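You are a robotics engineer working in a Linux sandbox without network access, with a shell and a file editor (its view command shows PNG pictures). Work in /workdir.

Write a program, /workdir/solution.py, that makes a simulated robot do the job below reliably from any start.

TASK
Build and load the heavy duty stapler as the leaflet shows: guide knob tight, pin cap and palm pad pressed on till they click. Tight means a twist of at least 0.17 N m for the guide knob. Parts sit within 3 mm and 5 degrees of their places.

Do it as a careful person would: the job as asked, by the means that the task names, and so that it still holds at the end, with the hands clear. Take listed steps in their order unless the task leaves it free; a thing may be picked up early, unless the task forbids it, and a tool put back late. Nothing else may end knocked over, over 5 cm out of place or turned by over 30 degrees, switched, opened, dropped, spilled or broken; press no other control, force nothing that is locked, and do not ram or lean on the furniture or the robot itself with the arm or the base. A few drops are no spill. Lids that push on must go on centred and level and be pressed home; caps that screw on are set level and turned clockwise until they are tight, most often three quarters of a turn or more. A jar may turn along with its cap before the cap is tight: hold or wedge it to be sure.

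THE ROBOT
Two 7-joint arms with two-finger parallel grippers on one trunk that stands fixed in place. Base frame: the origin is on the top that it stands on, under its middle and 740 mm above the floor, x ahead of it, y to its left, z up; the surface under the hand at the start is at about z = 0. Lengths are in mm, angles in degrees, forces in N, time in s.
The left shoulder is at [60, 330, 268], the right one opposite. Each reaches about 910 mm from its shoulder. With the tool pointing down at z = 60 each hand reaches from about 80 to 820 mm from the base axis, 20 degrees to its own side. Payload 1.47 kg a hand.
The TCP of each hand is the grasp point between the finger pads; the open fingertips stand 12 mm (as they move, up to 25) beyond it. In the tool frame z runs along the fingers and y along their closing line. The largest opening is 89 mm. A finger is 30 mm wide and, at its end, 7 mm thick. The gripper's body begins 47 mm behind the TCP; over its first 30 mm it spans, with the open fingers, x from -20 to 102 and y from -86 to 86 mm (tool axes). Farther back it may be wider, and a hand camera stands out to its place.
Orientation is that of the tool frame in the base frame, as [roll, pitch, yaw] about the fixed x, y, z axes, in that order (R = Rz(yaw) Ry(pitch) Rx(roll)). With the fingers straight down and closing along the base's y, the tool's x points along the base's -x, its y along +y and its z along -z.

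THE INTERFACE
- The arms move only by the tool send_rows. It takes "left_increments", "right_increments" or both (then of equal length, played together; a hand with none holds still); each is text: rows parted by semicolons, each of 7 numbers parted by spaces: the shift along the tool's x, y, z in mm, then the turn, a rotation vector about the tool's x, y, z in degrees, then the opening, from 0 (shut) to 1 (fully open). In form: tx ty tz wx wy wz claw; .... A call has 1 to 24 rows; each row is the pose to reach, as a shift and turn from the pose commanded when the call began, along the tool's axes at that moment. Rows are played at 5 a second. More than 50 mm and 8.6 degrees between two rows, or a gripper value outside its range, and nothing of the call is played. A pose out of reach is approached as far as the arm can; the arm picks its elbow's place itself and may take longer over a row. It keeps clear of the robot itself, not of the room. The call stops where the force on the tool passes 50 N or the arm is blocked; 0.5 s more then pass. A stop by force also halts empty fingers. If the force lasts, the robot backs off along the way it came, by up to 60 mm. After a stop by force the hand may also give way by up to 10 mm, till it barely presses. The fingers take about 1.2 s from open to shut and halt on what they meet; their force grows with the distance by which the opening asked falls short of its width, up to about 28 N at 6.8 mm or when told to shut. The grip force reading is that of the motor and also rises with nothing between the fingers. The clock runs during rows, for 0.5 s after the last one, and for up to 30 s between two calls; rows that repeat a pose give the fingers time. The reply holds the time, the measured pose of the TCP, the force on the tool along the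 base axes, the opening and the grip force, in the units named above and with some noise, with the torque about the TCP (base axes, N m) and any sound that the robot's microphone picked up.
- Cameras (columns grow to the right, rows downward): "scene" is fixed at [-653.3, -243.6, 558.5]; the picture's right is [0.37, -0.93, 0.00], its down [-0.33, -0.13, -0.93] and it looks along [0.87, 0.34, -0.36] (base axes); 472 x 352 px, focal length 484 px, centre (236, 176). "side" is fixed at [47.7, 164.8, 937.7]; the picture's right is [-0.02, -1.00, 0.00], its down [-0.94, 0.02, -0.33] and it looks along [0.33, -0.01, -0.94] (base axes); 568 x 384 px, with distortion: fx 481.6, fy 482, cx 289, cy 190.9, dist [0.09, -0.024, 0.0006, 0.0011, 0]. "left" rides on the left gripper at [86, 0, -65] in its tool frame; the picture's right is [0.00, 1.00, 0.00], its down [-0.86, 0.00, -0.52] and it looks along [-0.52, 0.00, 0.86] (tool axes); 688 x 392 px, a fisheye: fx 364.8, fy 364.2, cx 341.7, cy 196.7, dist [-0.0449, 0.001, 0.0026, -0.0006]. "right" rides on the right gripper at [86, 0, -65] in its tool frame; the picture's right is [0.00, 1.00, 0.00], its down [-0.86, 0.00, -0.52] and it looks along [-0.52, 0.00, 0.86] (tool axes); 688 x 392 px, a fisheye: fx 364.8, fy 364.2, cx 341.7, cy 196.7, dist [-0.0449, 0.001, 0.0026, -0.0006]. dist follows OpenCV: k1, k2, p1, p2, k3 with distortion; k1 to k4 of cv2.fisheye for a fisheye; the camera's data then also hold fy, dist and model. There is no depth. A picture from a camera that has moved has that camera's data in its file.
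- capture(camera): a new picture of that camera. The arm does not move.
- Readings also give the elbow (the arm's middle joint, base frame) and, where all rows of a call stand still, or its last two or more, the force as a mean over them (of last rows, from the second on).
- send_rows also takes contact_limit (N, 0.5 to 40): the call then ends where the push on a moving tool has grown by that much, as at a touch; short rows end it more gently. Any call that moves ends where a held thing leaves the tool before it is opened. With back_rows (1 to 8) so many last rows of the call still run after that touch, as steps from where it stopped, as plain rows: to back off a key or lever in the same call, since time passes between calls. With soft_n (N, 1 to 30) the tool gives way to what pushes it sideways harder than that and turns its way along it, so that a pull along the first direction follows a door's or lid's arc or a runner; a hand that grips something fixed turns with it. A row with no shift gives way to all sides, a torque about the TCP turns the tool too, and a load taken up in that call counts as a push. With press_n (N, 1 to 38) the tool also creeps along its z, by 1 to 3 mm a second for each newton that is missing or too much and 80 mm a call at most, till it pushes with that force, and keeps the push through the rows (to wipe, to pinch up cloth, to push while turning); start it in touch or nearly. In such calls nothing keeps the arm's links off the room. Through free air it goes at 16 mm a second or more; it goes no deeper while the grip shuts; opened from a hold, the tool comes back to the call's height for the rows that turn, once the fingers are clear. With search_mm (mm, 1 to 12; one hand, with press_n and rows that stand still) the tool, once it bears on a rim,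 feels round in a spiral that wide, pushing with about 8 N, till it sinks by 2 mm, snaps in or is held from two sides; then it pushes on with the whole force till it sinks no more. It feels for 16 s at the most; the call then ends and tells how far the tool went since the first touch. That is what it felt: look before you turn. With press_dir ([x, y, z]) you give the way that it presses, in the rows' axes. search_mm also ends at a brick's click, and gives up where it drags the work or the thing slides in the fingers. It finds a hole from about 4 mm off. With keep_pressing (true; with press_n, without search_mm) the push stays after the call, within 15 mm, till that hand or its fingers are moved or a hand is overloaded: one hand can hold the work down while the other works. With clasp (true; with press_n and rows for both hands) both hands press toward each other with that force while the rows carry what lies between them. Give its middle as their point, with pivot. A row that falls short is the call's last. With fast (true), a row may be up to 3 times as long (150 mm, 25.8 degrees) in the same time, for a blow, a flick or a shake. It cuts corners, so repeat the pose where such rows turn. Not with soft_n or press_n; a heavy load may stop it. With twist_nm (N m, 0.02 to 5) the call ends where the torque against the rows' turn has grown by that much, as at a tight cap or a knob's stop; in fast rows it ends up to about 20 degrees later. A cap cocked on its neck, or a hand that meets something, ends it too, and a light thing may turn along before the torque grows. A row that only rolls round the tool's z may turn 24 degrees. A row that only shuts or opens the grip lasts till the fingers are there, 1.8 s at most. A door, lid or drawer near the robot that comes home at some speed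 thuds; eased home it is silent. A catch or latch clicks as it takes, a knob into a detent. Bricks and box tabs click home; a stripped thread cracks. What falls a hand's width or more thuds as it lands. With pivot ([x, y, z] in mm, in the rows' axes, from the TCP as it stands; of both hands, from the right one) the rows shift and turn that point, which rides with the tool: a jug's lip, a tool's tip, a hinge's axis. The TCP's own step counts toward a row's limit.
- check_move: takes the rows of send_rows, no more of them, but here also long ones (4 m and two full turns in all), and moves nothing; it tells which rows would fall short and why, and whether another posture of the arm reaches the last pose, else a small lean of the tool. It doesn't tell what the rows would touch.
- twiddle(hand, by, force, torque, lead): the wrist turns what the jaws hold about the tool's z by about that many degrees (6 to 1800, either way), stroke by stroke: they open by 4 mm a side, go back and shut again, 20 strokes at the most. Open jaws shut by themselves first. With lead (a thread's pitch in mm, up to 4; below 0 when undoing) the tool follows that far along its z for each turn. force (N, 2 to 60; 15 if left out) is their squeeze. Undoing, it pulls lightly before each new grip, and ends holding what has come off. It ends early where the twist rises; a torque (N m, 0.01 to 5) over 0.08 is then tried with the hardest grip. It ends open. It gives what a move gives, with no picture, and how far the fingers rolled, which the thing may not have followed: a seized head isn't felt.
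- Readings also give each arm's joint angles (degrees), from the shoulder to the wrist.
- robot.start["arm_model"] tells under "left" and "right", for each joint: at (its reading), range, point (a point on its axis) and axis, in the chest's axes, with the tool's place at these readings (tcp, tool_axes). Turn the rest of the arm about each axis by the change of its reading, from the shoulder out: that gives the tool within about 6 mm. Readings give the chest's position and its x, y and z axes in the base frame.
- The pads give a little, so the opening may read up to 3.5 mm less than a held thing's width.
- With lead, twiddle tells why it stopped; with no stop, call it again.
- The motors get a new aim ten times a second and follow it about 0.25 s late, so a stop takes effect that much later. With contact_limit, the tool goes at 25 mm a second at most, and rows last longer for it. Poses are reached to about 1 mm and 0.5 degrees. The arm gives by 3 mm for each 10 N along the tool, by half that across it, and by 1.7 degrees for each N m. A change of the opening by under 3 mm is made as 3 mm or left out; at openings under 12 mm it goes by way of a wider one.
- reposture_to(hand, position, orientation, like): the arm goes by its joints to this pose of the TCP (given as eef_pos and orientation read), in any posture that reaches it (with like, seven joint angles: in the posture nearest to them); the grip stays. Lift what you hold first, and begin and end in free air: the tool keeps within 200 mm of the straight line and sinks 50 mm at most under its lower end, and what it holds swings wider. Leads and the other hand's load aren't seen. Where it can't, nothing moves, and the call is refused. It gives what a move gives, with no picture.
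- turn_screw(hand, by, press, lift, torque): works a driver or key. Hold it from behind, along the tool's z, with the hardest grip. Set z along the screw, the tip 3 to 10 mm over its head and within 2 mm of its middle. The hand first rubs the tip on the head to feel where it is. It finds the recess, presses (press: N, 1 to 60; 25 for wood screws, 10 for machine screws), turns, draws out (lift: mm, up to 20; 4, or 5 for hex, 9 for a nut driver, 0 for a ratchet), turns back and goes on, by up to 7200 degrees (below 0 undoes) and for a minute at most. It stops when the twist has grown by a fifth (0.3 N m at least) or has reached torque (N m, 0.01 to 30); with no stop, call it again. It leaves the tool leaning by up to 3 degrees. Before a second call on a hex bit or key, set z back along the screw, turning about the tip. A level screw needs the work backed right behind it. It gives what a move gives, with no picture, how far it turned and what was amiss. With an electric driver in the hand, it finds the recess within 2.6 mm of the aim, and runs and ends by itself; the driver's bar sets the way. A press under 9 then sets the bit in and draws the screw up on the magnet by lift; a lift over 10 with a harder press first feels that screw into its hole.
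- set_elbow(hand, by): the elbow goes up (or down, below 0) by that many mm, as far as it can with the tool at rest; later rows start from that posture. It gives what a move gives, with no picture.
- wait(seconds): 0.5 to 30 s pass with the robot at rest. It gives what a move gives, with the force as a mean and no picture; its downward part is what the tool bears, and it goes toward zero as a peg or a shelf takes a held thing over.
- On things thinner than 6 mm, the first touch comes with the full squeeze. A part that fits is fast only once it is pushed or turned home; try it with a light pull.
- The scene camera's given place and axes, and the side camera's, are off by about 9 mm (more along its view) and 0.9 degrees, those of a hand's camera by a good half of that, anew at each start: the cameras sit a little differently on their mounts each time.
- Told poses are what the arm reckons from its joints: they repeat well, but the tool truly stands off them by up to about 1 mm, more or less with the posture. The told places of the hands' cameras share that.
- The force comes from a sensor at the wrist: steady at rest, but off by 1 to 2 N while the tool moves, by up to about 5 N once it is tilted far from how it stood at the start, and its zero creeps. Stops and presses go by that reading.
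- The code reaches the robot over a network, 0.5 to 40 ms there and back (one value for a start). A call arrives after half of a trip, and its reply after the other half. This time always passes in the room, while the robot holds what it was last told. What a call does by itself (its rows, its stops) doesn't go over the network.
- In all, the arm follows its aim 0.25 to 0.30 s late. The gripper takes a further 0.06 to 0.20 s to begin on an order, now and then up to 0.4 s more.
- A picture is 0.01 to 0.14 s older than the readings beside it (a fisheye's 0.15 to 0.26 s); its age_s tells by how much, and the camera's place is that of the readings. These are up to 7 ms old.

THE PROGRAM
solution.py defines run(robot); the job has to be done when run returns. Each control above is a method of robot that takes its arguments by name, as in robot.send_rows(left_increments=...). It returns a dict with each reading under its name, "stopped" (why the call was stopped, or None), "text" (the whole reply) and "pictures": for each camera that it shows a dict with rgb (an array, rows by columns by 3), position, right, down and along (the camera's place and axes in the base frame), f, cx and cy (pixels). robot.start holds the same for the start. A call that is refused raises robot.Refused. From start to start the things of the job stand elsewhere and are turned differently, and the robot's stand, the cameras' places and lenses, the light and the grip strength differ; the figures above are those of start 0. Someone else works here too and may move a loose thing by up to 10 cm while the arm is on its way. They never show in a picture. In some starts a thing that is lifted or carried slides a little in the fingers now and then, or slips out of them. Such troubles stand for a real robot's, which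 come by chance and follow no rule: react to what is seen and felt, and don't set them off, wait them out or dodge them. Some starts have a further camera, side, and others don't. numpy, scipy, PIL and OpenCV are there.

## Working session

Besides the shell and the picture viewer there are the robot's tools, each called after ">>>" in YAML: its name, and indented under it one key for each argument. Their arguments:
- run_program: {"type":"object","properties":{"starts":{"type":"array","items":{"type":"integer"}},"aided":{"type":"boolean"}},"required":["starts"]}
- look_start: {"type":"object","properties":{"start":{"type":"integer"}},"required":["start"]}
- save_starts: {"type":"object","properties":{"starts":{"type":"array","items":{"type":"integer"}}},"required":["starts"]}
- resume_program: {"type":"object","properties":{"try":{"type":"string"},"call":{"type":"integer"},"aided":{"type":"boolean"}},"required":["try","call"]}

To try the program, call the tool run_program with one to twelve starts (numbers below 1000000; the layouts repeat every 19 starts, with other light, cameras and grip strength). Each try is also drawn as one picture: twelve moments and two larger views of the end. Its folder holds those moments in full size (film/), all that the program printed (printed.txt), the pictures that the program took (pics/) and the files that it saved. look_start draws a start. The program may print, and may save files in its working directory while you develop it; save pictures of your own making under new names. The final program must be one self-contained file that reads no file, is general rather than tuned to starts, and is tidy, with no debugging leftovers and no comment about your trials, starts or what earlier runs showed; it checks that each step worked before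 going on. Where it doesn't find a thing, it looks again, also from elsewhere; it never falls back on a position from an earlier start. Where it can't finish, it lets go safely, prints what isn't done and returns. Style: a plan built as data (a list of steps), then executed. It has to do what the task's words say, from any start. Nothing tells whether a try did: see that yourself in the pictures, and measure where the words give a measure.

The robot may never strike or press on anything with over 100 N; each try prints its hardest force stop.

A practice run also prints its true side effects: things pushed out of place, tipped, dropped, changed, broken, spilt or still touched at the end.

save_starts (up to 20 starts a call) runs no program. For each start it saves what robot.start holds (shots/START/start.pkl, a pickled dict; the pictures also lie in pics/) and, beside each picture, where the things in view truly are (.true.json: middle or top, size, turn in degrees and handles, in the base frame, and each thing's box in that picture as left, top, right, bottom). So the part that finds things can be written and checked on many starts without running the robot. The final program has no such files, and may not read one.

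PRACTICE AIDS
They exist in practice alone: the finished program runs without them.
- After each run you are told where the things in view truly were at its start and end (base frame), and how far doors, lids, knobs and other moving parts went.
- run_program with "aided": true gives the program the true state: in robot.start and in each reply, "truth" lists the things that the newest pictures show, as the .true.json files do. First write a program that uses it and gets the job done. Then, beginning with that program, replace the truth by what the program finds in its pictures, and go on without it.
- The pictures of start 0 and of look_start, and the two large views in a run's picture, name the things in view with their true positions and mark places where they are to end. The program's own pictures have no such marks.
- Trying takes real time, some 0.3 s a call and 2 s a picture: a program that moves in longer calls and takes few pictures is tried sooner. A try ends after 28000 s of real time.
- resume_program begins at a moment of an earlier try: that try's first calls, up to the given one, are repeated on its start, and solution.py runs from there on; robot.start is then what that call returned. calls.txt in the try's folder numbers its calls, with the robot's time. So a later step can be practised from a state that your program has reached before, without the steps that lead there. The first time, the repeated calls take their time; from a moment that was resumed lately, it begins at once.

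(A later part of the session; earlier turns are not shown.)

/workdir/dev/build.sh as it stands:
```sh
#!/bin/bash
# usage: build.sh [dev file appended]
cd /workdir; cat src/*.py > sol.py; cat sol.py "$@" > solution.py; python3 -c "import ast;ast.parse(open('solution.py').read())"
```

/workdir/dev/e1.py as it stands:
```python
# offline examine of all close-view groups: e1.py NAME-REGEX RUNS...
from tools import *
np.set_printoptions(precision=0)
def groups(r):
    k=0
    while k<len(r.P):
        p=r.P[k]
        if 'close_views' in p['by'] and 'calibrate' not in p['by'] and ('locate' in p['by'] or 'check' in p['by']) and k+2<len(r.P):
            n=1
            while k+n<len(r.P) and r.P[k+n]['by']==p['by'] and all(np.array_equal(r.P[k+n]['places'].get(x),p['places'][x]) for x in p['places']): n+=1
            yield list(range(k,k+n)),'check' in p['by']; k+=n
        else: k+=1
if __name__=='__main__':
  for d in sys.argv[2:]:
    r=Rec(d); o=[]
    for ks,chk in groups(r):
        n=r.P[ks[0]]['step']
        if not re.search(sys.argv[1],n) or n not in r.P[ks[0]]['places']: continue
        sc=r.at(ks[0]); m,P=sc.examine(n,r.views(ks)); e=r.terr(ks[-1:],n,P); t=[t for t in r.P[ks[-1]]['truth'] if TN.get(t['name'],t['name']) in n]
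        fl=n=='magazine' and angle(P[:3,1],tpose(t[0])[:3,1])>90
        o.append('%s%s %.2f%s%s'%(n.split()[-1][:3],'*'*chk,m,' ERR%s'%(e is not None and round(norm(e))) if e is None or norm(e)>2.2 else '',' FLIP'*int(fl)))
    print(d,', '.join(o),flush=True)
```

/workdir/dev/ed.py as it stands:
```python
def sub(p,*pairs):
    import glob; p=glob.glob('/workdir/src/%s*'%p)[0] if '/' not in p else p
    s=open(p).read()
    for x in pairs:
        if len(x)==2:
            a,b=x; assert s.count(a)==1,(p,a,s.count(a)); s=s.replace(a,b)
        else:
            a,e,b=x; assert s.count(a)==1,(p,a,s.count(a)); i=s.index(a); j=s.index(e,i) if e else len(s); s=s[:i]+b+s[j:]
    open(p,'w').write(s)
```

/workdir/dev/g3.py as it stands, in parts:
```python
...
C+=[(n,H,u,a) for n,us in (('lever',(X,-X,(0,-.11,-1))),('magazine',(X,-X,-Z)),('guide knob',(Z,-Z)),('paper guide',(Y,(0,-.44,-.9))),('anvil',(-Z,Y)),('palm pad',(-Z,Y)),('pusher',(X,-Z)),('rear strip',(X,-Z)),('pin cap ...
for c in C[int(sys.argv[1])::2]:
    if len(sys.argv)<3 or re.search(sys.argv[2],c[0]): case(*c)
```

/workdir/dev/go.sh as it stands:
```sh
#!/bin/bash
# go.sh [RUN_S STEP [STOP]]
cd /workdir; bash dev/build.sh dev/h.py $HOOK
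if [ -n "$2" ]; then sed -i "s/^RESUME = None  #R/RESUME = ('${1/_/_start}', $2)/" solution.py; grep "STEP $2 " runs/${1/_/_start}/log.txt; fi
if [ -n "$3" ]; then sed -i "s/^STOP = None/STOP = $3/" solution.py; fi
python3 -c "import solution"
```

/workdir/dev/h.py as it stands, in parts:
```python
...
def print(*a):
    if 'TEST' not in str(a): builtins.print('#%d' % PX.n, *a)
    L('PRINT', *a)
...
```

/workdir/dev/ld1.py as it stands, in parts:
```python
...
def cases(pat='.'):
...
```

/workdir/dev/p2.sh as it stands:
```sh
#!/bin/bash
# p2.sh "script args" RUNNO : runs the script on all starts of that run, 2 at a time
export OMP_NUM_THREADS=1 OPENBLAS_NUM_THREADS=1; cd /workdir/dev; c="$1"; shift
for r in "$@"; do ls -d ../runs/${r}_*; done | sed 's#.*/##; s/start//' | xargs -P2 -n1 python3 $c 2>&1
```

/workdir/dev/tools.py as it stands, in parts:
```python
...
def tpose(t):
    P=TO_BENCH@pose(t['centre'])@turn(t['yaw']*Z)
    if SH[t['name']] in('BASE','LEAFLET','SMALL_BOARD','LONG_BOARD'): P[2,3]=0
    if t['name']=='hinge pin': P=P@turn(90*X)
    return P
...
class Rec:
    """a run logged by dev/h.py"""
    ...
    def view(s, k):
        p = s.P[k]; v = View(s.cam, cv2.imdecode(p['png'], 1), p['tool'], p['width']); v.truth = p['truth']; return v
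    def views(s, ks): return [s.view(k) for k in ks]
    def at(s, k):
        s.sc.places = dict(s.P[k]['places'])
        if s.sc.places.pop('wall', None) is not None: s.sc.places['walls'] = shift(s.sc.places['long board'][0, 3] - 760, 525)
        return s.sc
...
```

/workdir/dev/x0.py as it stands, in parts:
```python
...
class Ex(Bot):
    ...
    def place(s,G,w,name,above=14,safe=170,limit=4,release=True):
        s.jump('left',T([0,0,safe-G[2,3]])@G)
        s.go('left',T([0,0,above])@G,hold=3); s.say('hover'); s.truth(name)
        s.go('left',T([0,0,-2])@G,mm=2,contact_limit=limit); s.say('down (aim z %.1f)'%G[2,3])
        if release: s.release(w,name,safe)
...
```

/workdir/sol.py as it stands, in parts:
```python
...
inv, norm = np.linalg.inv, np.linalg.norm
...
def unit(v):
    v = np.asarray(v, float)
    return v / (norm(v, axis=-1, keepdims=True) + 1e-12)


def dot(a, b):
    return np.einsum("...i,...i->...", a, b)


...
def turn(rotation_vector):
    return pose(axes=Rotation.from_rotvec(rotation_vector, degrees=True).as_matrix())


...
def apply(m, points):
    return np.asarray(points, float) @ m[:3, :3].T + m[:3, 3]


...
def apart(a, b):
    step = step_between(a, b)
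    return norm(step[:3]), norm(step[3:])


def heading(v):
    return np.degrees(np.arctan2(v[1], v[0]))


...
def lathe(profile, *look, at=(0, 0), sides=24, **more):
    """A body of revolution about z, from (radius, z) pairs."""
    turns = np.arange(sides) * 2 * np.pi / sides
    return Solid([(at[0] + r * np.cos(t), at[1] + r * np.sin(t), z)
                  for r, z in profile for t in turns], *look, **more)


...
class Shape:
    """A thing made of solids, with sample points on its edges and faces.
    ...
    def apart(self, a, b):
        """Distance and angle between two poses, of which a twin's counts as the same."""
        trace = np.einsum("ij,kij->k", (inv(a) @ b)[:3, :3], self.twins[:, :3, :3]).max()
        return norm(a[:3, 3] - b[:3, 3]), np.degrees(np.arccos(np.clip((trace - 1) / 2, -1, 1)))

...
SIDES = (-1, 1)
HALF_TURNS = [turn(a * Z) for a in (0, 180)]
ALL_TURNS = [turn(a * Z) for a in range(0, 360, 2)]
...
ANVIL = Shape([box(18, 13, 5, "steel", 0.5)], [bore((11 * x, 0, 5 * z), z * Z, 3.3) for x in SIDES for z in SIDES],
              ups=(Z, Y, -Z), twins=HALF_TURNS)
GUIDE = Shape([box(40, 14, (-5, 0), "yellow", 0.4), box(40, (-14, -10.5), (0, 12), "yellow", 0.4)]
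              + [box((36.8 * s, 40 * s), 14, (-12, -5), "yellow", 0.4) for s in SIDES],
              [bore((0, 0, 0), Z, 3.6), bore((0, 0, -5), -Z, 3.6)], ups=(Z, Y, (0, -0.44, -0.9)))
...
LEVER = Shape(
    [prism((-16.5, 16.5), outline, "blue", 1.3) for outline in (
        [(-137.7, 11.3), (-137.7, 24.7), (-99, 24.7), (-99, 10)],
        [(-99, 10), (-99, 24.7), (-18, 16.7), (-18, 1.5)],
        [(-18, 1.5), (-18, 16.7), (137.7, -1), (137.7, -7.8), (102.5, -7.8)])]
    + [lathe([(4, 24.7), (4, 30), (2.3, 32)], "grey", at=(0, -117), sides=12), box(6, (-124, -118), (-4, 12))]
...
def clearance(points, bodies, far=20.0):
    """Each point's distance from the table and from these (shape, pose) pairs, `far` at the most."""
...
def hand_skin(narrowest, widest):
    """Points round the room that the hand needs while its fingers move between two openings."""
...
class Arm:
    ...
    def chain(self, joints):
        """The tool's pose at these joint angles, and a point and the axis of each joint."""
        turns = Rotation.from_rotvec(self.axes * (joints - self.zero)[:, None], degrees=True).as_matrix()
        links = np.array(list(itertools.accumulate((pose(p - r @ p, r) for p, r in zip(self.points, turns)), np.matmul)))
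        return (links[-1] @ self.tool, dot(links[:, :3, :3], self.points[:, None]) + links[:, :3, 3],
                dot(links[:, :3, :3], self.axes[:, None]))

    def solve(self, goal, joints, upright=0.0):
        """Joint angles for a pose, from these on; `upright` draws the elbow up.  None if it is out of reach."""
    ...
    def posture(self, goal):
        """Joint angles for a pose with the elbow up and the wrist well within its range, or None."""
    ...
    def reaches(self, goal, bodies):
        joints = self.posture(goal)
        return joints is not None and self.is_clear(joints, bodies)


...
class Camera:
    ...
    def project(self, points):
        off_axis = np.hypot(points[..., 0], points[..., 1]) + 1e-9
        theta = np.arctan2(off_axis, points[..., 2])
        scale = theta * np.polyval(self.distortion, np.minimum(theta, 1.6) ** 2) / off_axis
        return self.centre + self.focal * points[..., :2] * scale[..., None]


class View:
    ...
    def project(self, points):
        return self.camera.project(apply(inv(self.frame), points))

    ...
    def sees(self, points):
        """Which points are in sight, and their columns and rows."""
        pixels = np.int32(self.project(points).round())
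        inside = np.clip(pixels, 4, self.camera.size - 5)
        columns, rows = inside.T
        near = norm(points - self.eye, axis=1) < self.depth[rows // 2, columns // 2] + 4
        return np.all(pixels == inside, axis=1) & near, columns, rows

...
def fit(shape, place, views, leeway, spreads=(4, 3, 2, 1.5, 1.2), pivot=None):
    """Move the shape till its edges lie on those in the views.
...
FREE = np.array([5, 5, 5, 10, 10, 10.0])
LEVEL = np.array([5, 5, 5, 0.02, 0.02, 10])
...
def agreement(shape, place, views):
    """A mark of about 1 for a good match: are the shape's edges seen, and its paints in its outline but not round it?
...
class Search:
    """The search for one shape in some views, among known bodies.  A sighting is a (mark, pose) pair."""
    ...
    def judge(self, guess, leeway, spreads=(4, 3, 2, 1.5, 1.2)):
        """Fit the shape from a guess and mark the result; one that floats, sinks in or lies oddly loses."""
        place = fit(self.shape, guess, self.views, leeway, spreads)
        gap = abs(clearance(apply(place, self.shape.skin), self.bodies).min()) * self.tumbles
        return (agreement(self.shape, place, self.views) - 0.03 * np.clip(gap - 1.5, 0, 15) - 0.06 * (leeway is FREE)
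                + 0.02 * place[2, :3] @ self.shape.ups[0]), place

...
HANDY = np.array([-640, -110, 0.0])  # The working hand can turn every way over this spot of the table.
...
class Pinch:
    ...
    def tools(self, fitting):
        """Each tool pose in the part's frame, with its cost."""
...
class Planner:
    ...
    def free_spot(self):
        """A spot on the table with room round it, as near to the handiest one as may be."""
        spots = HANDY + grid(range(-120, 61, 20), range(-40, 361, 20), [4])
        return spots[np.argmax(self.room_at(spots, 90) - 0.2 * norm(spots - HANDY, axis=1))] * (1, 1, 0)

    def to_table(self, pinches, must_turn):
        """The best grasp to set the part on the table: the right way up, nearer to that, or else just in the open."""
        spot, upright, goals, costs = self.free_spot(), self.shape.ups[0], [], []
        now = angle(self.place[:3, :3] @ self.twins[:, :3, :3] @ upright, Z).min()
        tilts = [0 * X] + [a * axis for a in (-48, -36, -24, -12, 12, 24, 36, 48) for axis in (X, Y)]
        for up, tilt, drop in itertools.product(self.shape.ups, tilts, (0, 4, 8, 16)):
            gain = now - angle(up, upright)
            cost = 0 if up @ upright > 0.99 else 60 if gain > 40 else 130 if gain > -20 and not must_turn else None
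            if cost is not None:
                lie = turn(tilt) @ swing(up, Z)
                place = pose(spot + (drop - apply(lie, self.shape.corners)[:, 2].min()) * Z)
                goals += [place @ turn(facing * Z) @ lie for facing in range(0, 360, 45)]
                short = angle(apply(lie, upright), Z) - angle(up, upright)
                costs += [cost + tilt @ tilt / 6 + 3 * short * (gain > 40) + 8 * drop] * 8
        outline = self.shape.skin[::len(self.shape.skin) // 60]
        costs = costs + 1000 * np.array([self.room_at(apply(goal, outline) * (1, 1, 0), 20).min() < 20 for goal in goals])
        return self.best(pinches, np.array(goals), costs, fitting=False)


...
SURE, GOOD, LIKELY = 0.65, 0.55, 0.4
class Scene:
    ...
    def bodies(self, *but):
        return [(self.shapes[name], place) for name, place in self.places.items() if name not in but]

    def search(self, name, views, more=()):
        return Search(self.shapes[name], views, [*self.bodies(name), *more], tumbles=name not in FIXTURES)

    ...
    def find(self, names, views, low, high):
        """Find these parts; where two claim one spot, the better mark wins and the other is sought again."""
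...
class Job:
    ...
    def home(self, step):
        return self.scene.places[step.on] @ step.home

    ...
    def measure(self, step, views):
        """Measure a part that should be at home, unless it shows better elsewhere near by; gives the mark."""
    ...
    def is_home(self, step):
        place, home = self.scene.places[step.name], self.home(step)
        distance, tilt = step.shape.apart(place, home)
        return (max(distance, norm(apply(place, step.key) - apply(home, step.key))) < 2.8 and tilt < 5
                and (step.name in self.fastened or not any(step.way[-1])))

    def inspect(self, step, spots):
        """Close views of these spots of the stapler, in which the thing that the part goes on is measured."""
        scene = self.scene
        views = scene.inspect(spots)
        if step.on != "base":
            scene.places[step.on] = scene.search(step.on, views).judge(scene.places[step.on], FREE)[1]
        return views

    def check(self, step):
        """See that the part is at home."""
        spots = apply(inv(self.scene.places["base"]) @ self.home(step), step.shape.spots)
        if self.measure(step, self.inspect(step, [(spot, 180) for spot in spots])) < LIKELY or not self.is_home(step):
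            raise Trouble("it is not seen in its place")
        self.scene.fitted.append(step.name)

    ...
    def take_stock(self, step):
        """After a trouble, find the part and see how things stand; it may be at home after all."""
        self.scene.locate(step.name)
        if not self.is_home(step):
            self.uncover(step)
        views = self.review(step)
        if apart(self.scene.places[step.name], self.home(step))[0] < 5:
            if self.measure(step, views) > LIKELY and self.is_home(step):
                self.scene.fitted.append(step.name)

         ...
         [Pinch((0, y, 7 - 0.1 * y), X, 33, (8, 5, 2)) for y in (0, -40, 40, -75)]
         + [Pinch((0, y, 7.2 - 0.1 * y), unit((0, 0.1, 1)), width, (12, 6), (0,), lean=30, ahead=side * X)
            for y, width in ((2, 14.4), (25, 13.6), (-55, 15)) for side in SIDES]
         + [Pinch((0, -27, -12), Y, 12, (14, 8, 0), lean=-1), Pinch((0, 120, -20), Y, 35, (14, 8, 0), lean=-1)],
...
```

```bash
cd /workdir && dev/py <<'E'
r=Rec('031_17'); n='lever'; st=STEP[n]; sc=r.at(r.find(n,'locate')[-1]); B=sc.places['base']; G=B@st.home; arm=r.hand.arm
for p in st.pinches[4:10]:
  for tool,c in p.tools(True):
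    if c: continue
    T=G@tool
    if T[0,2]<0: continue
    pts=apply(T,hand_skin(p.width,p.width+6)); j=arm.posture(T)
    seed=np.array([-20,0,0,110,0,70,0.]); js=[arm.solve(T,seed+(0,0,0,0,a,0,b),upright=.3) for a in (-60,60) for b in (-90,90)]
    if round(heading(T[:,2])-heading(B[:,0])) in (0,-30,30): print(p.point[1],'z',round(heading(T[:,2])),'x',round(heading(T[:,0])),'clear %.1f self %.1f'%(clearance(pts,sc.bodies(n)).min(),clearance(pts,[(LEVER,G)]).min()),j if j is None else j.round(),{tuple(int(a) for a in x) for x in js if x is not None} if p is st.pinches[4] or p is st.pinches[5] else '')
E
```

```text
2 z -29 x -119 clear -4.9 self 1.1 [  8.  59.   1.  83.  32. 127. 115.] {(9, 58, 0, 82, 32, 127, 114), (8, 58, 0, 82, 32, 126, 114)}
2 z 1 x -89 clear -5.4 self 1.1 [ -3.  44.   1. 110.  47. 108. 115.] {(-3, 44, 0, 109, 46, 108, 114), (-1, 44, -1, 109, 47, 109, 114)}
2 z 31 x -59 clear -6.2 self -4.1 [-12.  30.   1. 136.  65.  93. 108.] {(-12, 29, 0, 135, 64, 92, 108), (78, -110, -115, 139, -35, 60, -173)}
2 z -29 x 61 clear -4.6 self -1.8 [  8.  59.   1.  83.  32. 127. -65.] {(8, 58, 0, 82, 32, 126, -65)}
2 z 1 x 91 clear -5.4 self 1.1 [ -3.  44.   0. 110.  47. 108. -65.] {(-3, 44, 0, 109, 46, 108, -65)}
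2 z 31 x 121 clear -6.3 self -4.1 [-10.  30.  -1. 136.  65.  94. -72.] {(-12, 29, 1, 135, 64, 92, -71), (-11, 29, 0, 135, 64, 92, -71), (-12, 29, 0, 135, 64, 92, -71), (89, -86, -114, 142, -7, 51, -15)}
25 z -29 x -119 clear -0.9 self 1.0 [  9.  63.   1.  76.  35. 129. 118.] 
25 z 1 x -89 clear -0.7 self 1.0 [ -2.  47.   1. 106.  49. 109. 117.] 
25 z 31 x -59 clear -0.3 self -0.7 [ -9.  32.   1. 133.  68.  93. 109.] 
25 z -29 x 61 clear -1.3 self 1.0 [  9.  63.   1.  76.  35. 129. -62.] 
25 z 1 x 91 clear -0.6 self 1.0 [ -1.  46.   1. 106.  49. 109. -63.] 
25 z 31 x 121 clear -0.3 self 0.9 [ -7.  32.  -1. 133.  68.  93. -71.] 
-55 z -29 x -119 clear -0.5 self -3.6 [  5.  51.   1.  97.  27. 122. 109.] 
-55 z 1 x -89 clear -0.4 self 1.4 [ -8.  39.   0. 118.  41. 107. 110.] 
-55 z 31 x -59 clear -0.4 self 1.4 [-19.  26.  -0. 141.  57.  94. 105.] 
-55 z -29 x 61 clear -0.5 self -3.6 [  5.  51.   1.  97.  27. 122. -71.] 
-55 z 1 x 91 clear -0.5 self 1.4 [ -7.  39.  -0. 118.  41. 108. -70.] 
-55 z 31 x 121 clear -0.5 self 1.4 [-18.  26.  -1. 141.  57.  94. -75.] 
```

```bash
cd /workdir/dev && python3 - <<'E'
from ed import sub
sub('90',('(12, 6), (0,), lean=30','(4, 0, -4), (0,), lean=20'),('((2, 14.4), (25, 13.6), (-55, 15))','((13, 14), (-55, 15), (40, 13))'))
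sub('50',('''        spot, upright, goals, costs = self.free_spot(), self.shape.ups[0], [], []
''','''        spot, upright, goals, costs = self.free_spot(), self.shape.ups[0], [], []
        must_turn = must_turn or norm(spot - self.place[:3, 3]) < 60
'''))
E
cd ..; bash dev/build.sh; cd dev; export OMP_NUM_THREADS=1; sed -i 's/^for c in C\[/C=[c for c in C if c[1]==H or c[0]=="lever"]\nfor c in C[/' g3.py; (python3 g3.py 0 > /tmp/g0 2>&1 & python3 g3.py 1 > /tmp/g1 2>&1; wait); cat /tmp/g0 /tmp/g1 | sort | sed 's/(-280, -260)/H/; s/\. / /g; s/\.\]/]/g; s/-0 /0 /g; s/-0\]/0]/'
```

```text
anvil H [0 0 -1] 30 0 -> table c201 w36 f121 l-40>f90 l50 tilt89 drop8 2s
anvil H [0 1 0] 30 0 -> table c137 w36 f301 l-30>f90 l48 tilt12 drop0 4s
guide knob H [0 0 -1] 30 0 -> table c366 w25 f141 l-40>f90 l47 tilt92 drop8 3s
guide knob H [0 0 1] 30 0 -> fit c0 w25 f141 l0>f131 l0 tilt0 drop28 0s
lever H (0, -0.11, -1) 0 0 -> table c222 w12 f176 l-40>f225 l50 tilt89 drop0 5s
lever H (0, -0.11, -1) 90 0 -> table c219 w12 f96 l-40>f89 l50 tilt89 drop0 5s
lever H [-1 0 0] 0 0 -> table c197 w15 f97 l20>f155 l-84 tilt12 drop0 4s
lever H [-1 0 0] 90 0 -> table c199 w15 f187 l10>f145 l-87 tilt12 drop0 4s
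lever H [1 0 0] 0 0 -> table c205 w15 f265 l-20>f159 l84 tilt12 drop0 5s
lever H [1 0 0] 90 0 -> table c208 w15 f175 l10>f349 l-87 tilt12 drop0 5s
lever (-75, 0) (0, -0.11, -1) 0 0 -> table c222 w12 f176 l-40>f225 l50 tilt89 drop0 16s
lever (-75, 0) [-1 0 0] 0 0 -> table c177 w14 f97 l0>f140 l0 tilt89 drop0 6s
lever (-75, 0) [1 0 0] 0 0 -> table c172 w14 f85 l0>f129 l0 tilt89 drop0 6s
magazine H [0 0 -1] 0 0 -> table c229 w22 f91 l-30>f147 l78 tilt89 drop0 5s
magazine H [0 0 -1] 90 0 -> table c229 w22 f181 l-30>f147 l78 tilt89 drop0 5s
magazine H [-1 0 0] 0 0 -> table c308 w13 f181 l10>f156 l-81 tilt24 drop0 3s
magazine H [-1 0 0] 90 0 -> table c199 w13 f91 l-10>f270 l68 tilt12 drop0 3s
magazine H [1 0 0] 0 0 -> table c181 w13 f181 l-10>f89 l68 tilt11 drop0 3s
magazine H [1 0 0] 90 0 -> table c189 w13 f271 l-10>f89 l68 tilt11 drop0 3s
palm pad H [0 0 -1] 30 0 -> table c111 w38 f141 l-40>f90 l50 tilt89 drop0 1s
palm pad H [0 1 0] 30 0 -> fit c60 w38 f143 l53>f91 l-40 tilt0 drop115 3s
paper guide H (0, -0.44, -0.9) 30 0 -> table c438 w80 f301 l-36>f90 l44 tilt125 drop0 5s
paper guide H [0 1 0] 30 0 -> table c99 w80 f121 l40>f135 l-38 tilt12 drop0 1s
pin cap H [0 0 -1] 30 0 -> table c217 w20 f81 l50>f135 l-28 tilt101 drop4 3s
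pin cap H [0 0 1] 30 0 -> fit c46 w20 f141 l40>f169 l-51 tilt89 drop58 0s
pusher H [0 0 -1] 30 0 -> table c168 w72 f211 l-40>f89 l50 tilt89 drop4 3s
pusher H [1 0 0] 30 0 -> table c191 w72 f211 l-30>f89 l48 tilt11 drop8 2s
rear strip H [0 0 -1] 30 0 -> table c169 w45 f211 l-40>f89 l50 tilt89 drop4 2s
rear strip H [1 0 0] 30 0 -> table c114 w45 f211 l-40>f89 l50 tilt0 drop4 5s
```

```bash
cd /workdir/dev && python3 - <<'E'
from ed import sub
sub('50',('''    """The steepest direction in which open fingers slide off what is between them."""
    return unit(Z - tool[2, 1] * tool[:3, 1]) if abs(tool[2, 1]) < 0.97 else -tool[:3, 2]''','''    """The direction in which open fingers slide off what is between them: up, and back if one lies under it."""
    return unit(Z - tool[2, 1] * tool[:3, 1] - tool[2, 1] ** 2 * tool[:3, 2])'''))
E
cd ..; bash dev/build.sh; dev/py <<'E'
r=Rec('031_17'); n='lever'; st=STEP[n]; sc=r.at(r.find(n,'locate')[-1]); B=sc.places['base']; G=B@st.home; arm=r.hand.arm
for p in st.pinches[4:10]:
  for tool,c in p.tools(True):
    T=G@tool
    if T[0,2]<0 or T[1,0]<0 or round(heading(T[:,2])-heading(B[:,0])): continue
    pts=apply(T,hand_skin(p.width,p.width+6)); cl={k:clearance(pts,[(sc.shapes[k],P)]) for k,P in sc.places.items() if k!=n}; k=min(cl,key=lambda k:cl[k].min())
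    print(p.point[1],c,k,'%.1f'%cl[k].min(),apply(inv(B),pts[cl[k].argmin()]),'self %.1f'%clearance(pts,[(LEVER,G)]).min(),arm.reaches(T,sc.bodies(n)),arm.chain(arm.posture(T))[1][5:].round().tolist())
E
```

```text
13 0 pusher -0.1 [ 2.89 -6.78 77.53] self 1.0 False [[-625.0, 131.0, 167.0], [-529.0, 159.0, 95.0]]
13 6 pusher -0.1 [-1.11 -6.78 77.53] self 1.0 False [[-629.0, 130.0, 166.0], [-533.0, 159.0, 95.0]]
13 12 pusher -0.1 [-5.11 -6.78 77.53] self 1.0 False [[-633.0, 130.0, 166.0], [-537.0, 159.0, 95.0]]
-55 0 rear strip -0.5 [ -5.32 -57.48  76.07] self 1.4 False [[-624.0, 70.0, 176.0], [-527.0, 91.0, 102.0]]
-55 6 rear strip 0.4 [ -6.98 -49.99  76.33] self 1.4 False [[-628.0, 69.0, 175.0], [-531.0, 91.0, 102.0]]
-55 12 rear strip 3.9 [ -6.98 -42.03  80.56] self 1.4 False [[-632.0, 69.0, 175.0], [-535.0, 91.0, 102.0]]
40 0 magazine -0.9 [-9.94 34.86 65.83] self 0.9 False [[-625.0, 155.0, 163.0], [-529.0, 186.0, 93.0]]
40 6 magazine -0.4 [-10.44  44.96  66.33] self 0.9 False [[-629.0, 154.0, 163.0], [-533.0, 186.0, 93.0]]
40 12 magazine 1.0 [-11.33  43.65  67.8 ] self 0.9 False [[-633.0, 154.0, 163.0], [-537.0, 186.0, 93.0]]
```

```bash
cd /workdir/dev && python3 - <<'E'
from ed import sub
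sub('30',('''        return clearance(np.linspace(points[[3, 5]], points[[5, 6]], 6).reshape(-1, 3), bodies, 80).min() >= 80''',
'''        gaps = clearance(np.vstack([np.linspace(points[3], points[5], 6), points[6]]), bodies, 85)
        return gaps[:-1].min() >= 85 and gaps[-1] >= 65'''))
sub('90',('((13, 14), (-55, 15), (40, 13))','((17, 14.5), (-55, 15))'))
E
cd ..; bash dev/build.sh; cd dev; export OMP_NUM_THREADS=1; (python3 g3.py 0 lever > /tmp/g0 2>&1 & python3 g3.py 1 lever > /tmp/g1 2>&1; wait); cat /tmp/g0 /tmp/g1 | sort | sed 's/(-280, -260)/H/; s/\. / /g; s/\.\]/]/g; s/-0 /0 /g; s/-0\]/0]/'
```

```text
lever H (0, -0.11, -1) 0 0 -> table c202 w12 f176 l-40>f225 l50 tilt89 drop0 5s
lever H (0, -0.11, -1) 90 0 -> table c199 w12 f96 l-40>f89 l50 tilt89 drop0 5s
lever H [-1 0 0] 0 0 -> fit c140 w14 f97 l0>f91 l-90 tilt0 drop57 0s
lever H [-1 0 0] 90 0 -> fit c141 w14 f187 l0>f91 l-90 tilt0 drop57 0s
lever H [1 0 0] 0 0 -> fit c131 w14 f85 l0>f91 l-90 tilt0 drop57 0s
lever H [1 0 0] 90 0 -> fit c130 w14 f175 l0>f91 l-90 tilt0 drop57 0s
lever (-75, 0) (0, -0.11, -1) 0 0 -> table c202 w12 f176 l-40>f225 l50 tilt89 drop0 15s
lever (-75, 0) [-1 0 0] 0 0 -> fit c140 w14 f97 l0>f91 l-90 tilt0 drop57 1s
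lever (-75, 0) [1 0 0] 0 0 -> fit c131 w14 f85 l0>f91 l-90 tilt0 drop57 0s
```

```bash
cd /workdir/dev && python3 - <<'E'
from ed import sub
sub('20',
('''    coiled: whether it is wire wound about z rather than a closed body.
''','''    stripes: where its surface shows grooves or a coil's turns, as rows of: point, normal, direction across them.
'''),
('twins=(np.eye(4),), coiled=False):','twins=(np.eye(4),), stripes=()):'),
('self.solids, self.spacing, self.coiled = solids, spacing, coiled','self.solids, self.spacing, self.stripes = solids, spacing, np.reshape(stripes, (-1, 9))'),
('''ups=(Z, Y), coiled=True,
               twins=ALL_TURNS + [m @ turn(180 * X) for m in ALL_TURNS])''','''ups=(Z, Y),
               twins=ALL_TURNS + [m @ turn(180 * X) for m in ALL_TURNS],
               stripes=[np.r_[9 * m[:3, 0] + z * Z, m[:3, 0], Z] for m in ALL_TURNS[::12] for z in range(-14, 15, 4)])'''),
('''ups=(Z, Y, -Z), twins=HALF_TURNS)

GUIDE''','''ups=(Z, Y, -Z), twins=HALF_TURNS, stripes=[np.r_[s * x, 0, 5, Z, Y] for s in SIDES for x in (2, 3, 4, 5)])

GUIDE'''))
sub('40',
('''    def stripes(self, points, way):''','''        along = unit(lines''','''    def stripes(self, shape, place):
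        """For each of the shape's striped spots that is in sight, from 0 to 1: how clearly it shows stripes."""
        eye, rows = apply(inv(place), self.eye), shape.stripes
        rows = rows[(dot(rows[:, 3:6], unit(eye - rows[:, :3])) > 0.3) & self.sees(apply(place, rows[:, :3]))[0]]
        lines = self.project(apply(place, rows[:, None, :3] + np.arange(-3, 4)[:, None] * rows[:, None, 6:]))
'''))
sub('45',
('  A coil must show its turns.','  Stripes must show where they are due.'),
('    turns = [0.0] * 5\n','    stripes = []\n'),
('''        if shape.coiled:
            turns +=''','''    agreement.last''','''        if len(shape.stripes):
            stripes += list(view.stripes(shape, place))
    edges = edges[0] / edges[1]
    if len(stripes) > 5:
        edges = min(edges + np.mean(stripes) / 2, 0.1 + 3 * np.mean(stripes))
'''))
E
cd ..; bash dev/build.sh; dev/py <<'E'
from e1 import groups
import ld1
ims=[]
for d in '3 6 7 8 9 11 12 14 17 18'.split():
    r=Rec('031_'+d); o=[]
    for ks in [list(range(8))]+[ks for ks,chk in groups(r) if r.P[ks[0]]['step']=='anvil']:
        ts=[t for k in ks for t in r.P[k]['truth'] if t['name']=='anvil']
        if not ts or len(ks)>8: continue
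        sc=r.at(max(ks[-1],9)); s=sc.search('anvil',r.views(ks)); m,P=s.judge(tpose(ts[-1]),FREE if ts[-1]['tilt']>2 else LEVEL); st=np.concatenate([v.stripes(ANVIL,P) for v in s.views])
        o.append('t%d %d/%d s%d'%(ts[-1]['tilt'],100*m,100*s.judge(P@turn(180*X),LEVEL)[0],100*st.mean() if len(st) else -1))
    print(d,'; '.join(o))
for rad in (3.4,3.6,3.8,4.0):
    S=Shape([lathe([(9.3, 21.6), (9.3, 34.5), (8.3, 35.5)], "steel"),lathe([(1.5+rad-3.4, -35.5), (rad, -32.2), (rad, 21.6)], "steel", sides=16)]); o=[]
    for d,i,n,v,P,c,tilt in ld1.cases('hinge'): o.append(agreement(S,fit(S,P,[v],(.1,.5,.1,.1,.1,.1)),[v]))
    for d in ('031_17','028_5'):
        r=Rec(d)
        for ks,chk in groups(r):
            if r.P[ks[0]]['step']=='hinge pin' and not chk and len(ks)==3:
                sc=r.at(ks[-1]); s=Search(S,r.views(ks),sc.bodies('hinge pin')); o.append(s.judge(sc.places['hinge pin'],LEVEL)[0])
    for d in ('031_3','031_6','031_8'):
        r=Rec(d); sc=r.at(9); o.append(Search(S,r.views(range(8)),sc.bodies('hinge pin')).judge(sc.places['hinge pin'],LEVEL)[0])
    print(rad,(np.array(o)*100).round())
E
```

```text
3 t0 126/92 s59; t0 101/68 s59; t0 108/48 s63
6 t0 136/96 s72; t0 111/79 s60; t180 23/60 s4
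7 t13 121/92 s61; t13 -8/-5 s-1; t13 130/99 s70; t0 119/87 s59; t0 123/90 s60; t0 109/74 s63; t0 110/77 s60; t0 107/74 s60; t0 135/71 s66
8 t0 120/91 s50; t0 107/75 s60; t0 115/57 s60
9 t0 135/101 s60; t0 113/74 s71; t0 121/90 s58; t0 124/91 s60; t0 130/62 s72
11 t0 131/92 s69; t0 102/73 s54; t0 110/50 s61
12 t0 131/96 s62; t0 128/87 s80; t0 142/73 s72
14 t0 123/82 s74; t0 115/82 s62; t0 119/88 s58; t0 117/88 s56; t0 141/70 s76
17 t0 123/89 s59; t0 112/77 s62; t0 116/57 s62
18 t0 130/93 s66; t0 110/75 s65; t0 131/61 s73
3.4 [69. 61. 81. 56. 78. 82. 86. 85.]
3.6 [64. 63. 86. 53. 83. 81. 85. 82.]
3.8 [78. 65. 88. 63. 84. 81. 83. 80.]
4.0 [85. 62. 86. 69. 82. 79. 82. 77.]
```

```bash
cd /workdir/dev && python3 - <<'E'
from ed import sub
sub('20',('(1.5, -35.5), (3.4, -32.2), (3.4, 21.6)','(1.9, -35.5), (3.8, -32.2), (3.8, 21.6)'))
sub('90',('X, 6.8,','X, 7.6,'))
E
cd ..; bash dev/build.sh; time dev/p2.sh "e1.py spring|magaz" 031 | cut -c1-400
```

```text
Still running in the background as job /tmp/bash_jobs.1000/7016c3e65c2e (pid 3380).
```

```bash
cat /tmp/bash_jobs.1000/7016c3e65c2e/stdout | grep "^031" | cut -c1-330
```

```text
031_11 spr 0.59, spr 0.17 ERR223, spr 0.11 ERR350, spr 0.59, spr 0.22 ERR163, spr 0.48 ERR159, spr 0.61, spr 0.32 ERR154, spr 0.56, spr 0.59 ERR159, spr 0.60, spr 0.23 ERR173, spr 0.56, spr 0.28 ERR150, spr 0.24 ERR174, spr 0.59, mag 0.99, mag 0.90, mag 0.91, mag 0.91, mag 0.91, mag 0.91, mag 0.89, mag 0.90, mag 0.90, mag 0.90
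031_12 spr 0.98, spr* 0.99, mag 0.98, mag 0.90, mag 0.93
031_13 mag 0.96, mag* 0.87, mag 0.95, mag 0.96, mag 0.94, mag* 0.89
031_15 
031_17 spr 1.02, spr* 0.95, mag 0.98, mag 0.75
031_18 spr 1.09, spr* 1.12, mag 0.99, mag 0.93, mag 1.01, mag 1.01, mag* 0.84
031_3 spr 1.02, spr* 0.95, mag 1.02, mag* 0.77
031_6 spr 1.06, spr* 1.13, mag 0.98, mag 0.98, mag* 0.81
031_7 spr 0.97, spr 0.98, mag 1.00, mag 0.77
031_14 spr 0.74, spr 0.31 ERR155, spr 0.26 ERR160, spr 0.33 ERR164, spr 0.30 ERR161, spr 0.36 ERR163, spr 0.30 ERR161, spr 0.27 ERR161, mag 1.01, mag* 0.95, mag 0.94, mag 1.02, mag 1.01, mag* 0.44 ERR3, mag 0.97, mag 0.94, mag* 0.94, mag 0.98, mag 0.96, mag* 0.92, mag 0.96, mag 0.98, mag* 0.95, mag 0.96, mag 0.97, mag* 0.94
031_8 spr 0.69, spr 0.30 ERR220, spr 0.34 ERR243, spr 0.69, spr 0.31 ERR225, spr 0.23 ERR239, spr 0.71, spr 0.32 ERR243, spr 0.29 ERR241, spr 0.28 ERR239, spr 0.68, spr 0.34 ERR243, spr 0.73, mag 1.03, mag 0.91, mag 0.91, mag 0.94, mag 0.55 ERR9 FLIP, mag 0.98, mag* 0.94, mag 0.99, mag 0.99, mag 0.91, mag* 0.90
031_9 spr 0.74, spr 0.50 ERR388, spr 0.35 ERR198, spr 0.33 ERR200, spr 0.74, spr 0.35 ERR200, spr 0.32 ERR206, spr 0.25 ERR208, spr 0.32 ERR199, spr 0.21 ERR205, mag 1.00, mag 0.94, mag 0.98, mag 1.01, mag 0.96, mag* 0.94, mag 0.98, mag 1.00, mag 0.94, mag* 0.94, mag 0.99, mag 0.99, mag 0.93, mag* 0.94
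```

```bash
cd /workdir/dev && python3 - <<'E'
from ed import sub
sub('45',('edges + np.mean(stripes) / 2','edges + 0.7 * np.mean(stripes)'))
sub('70',
('''    def inspect(self, step, spots):''','''    def shows_home(self, step, views):
        return self.measure(step, views) > (GOOD if step.shape.long else LIKELY) and self.is_home(step)

    def inspect(self, step, spots):'''),
('''        if self.measure(step, self.inspect(step, [(spot, 180) for spot in spots])) < LIKELY or not self.is_home(step):''',
'''        if not self.shows_home(step, self.inspect(step, [(spot, 180) for spot in spots])):'''),
('''        if apart(self.scene.places[step.name], self.home(step))[0] < 5:
            if self.measure(step, views) > LIKELY and self.is_home(step):
                self.scene.fitted''','''        if apart(self.scene.places[step.name], self.home(step))[0] < 5 and self.shows_home(step, views):
            self.scene.fitted'''))
E
cd ..; for s in 8 9 11 13 14; do ls runs/031_start$s/chunk_* | tail -n +2 | xargs rm; done; rm -f runs/0[012]*/log.pkl.bak; rm -rf runs/02[5-9]*/pics runs/02[5-9]*/film runs/030*/pics runs/02[5-6]*/log.pkl; du -sh runs; du -sh runs/029_start1/*
dev/go.sh; python3 -c "print([19*k+l for k,l in zip(range(60,72),[0,8,9,11,13,14,15,12,2,10,1,18])])"
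```

```text
1.6G	runs
20K	runs/029_start1/calls.txt
1.4M	runs/029_start1/film.png
8.0K	runs/029_start1/log.txt
92K	runs/029_start1/mycalls.txt
4.0K	runs/029_start1/printed.txt
84K	runs/029_start1/solution.py
2.7M	runs/029_start1/state_0.pkl
2.7M	runs/029_start1/state_1.pkl
2.7M	runs/029_start1/state_10.pkl
2.7M	runs/029_start1/state_2.pkl
2.7M	runs/029_start1/state_3.pkl
2.7M	runs/029_start1/state_4.pkl
2.7M	runs/029_start1/state_5.pkl
2.7M	runs/029_start1/state_6.pkl
2.7M	runs/029_start1/state_7.pkl
2.7M	runs/029_start1/state_8.pkl
2.7M	runs/029_start1/state_9.pkl
[1140, 1167, 1187, 1208, 1229, 1249, 1269, 1285, 1294, 1321, 1331, 1367]
```

```bash
cd /workdir; rm -f runs/0[012]*/state_*.pkl runs/030*/state_*.pkl; for s in 8 9 11 12 13 14 15; do rm -f runs/031_start$s/state_*; done; for s in 3 6 7 18; do ls runs/031_start$s/chunk_* | tail -n +2 | xargs rm; done; rm -f runs/007*/log.pkl; du -sh runs
```

```text
677M	runs
```

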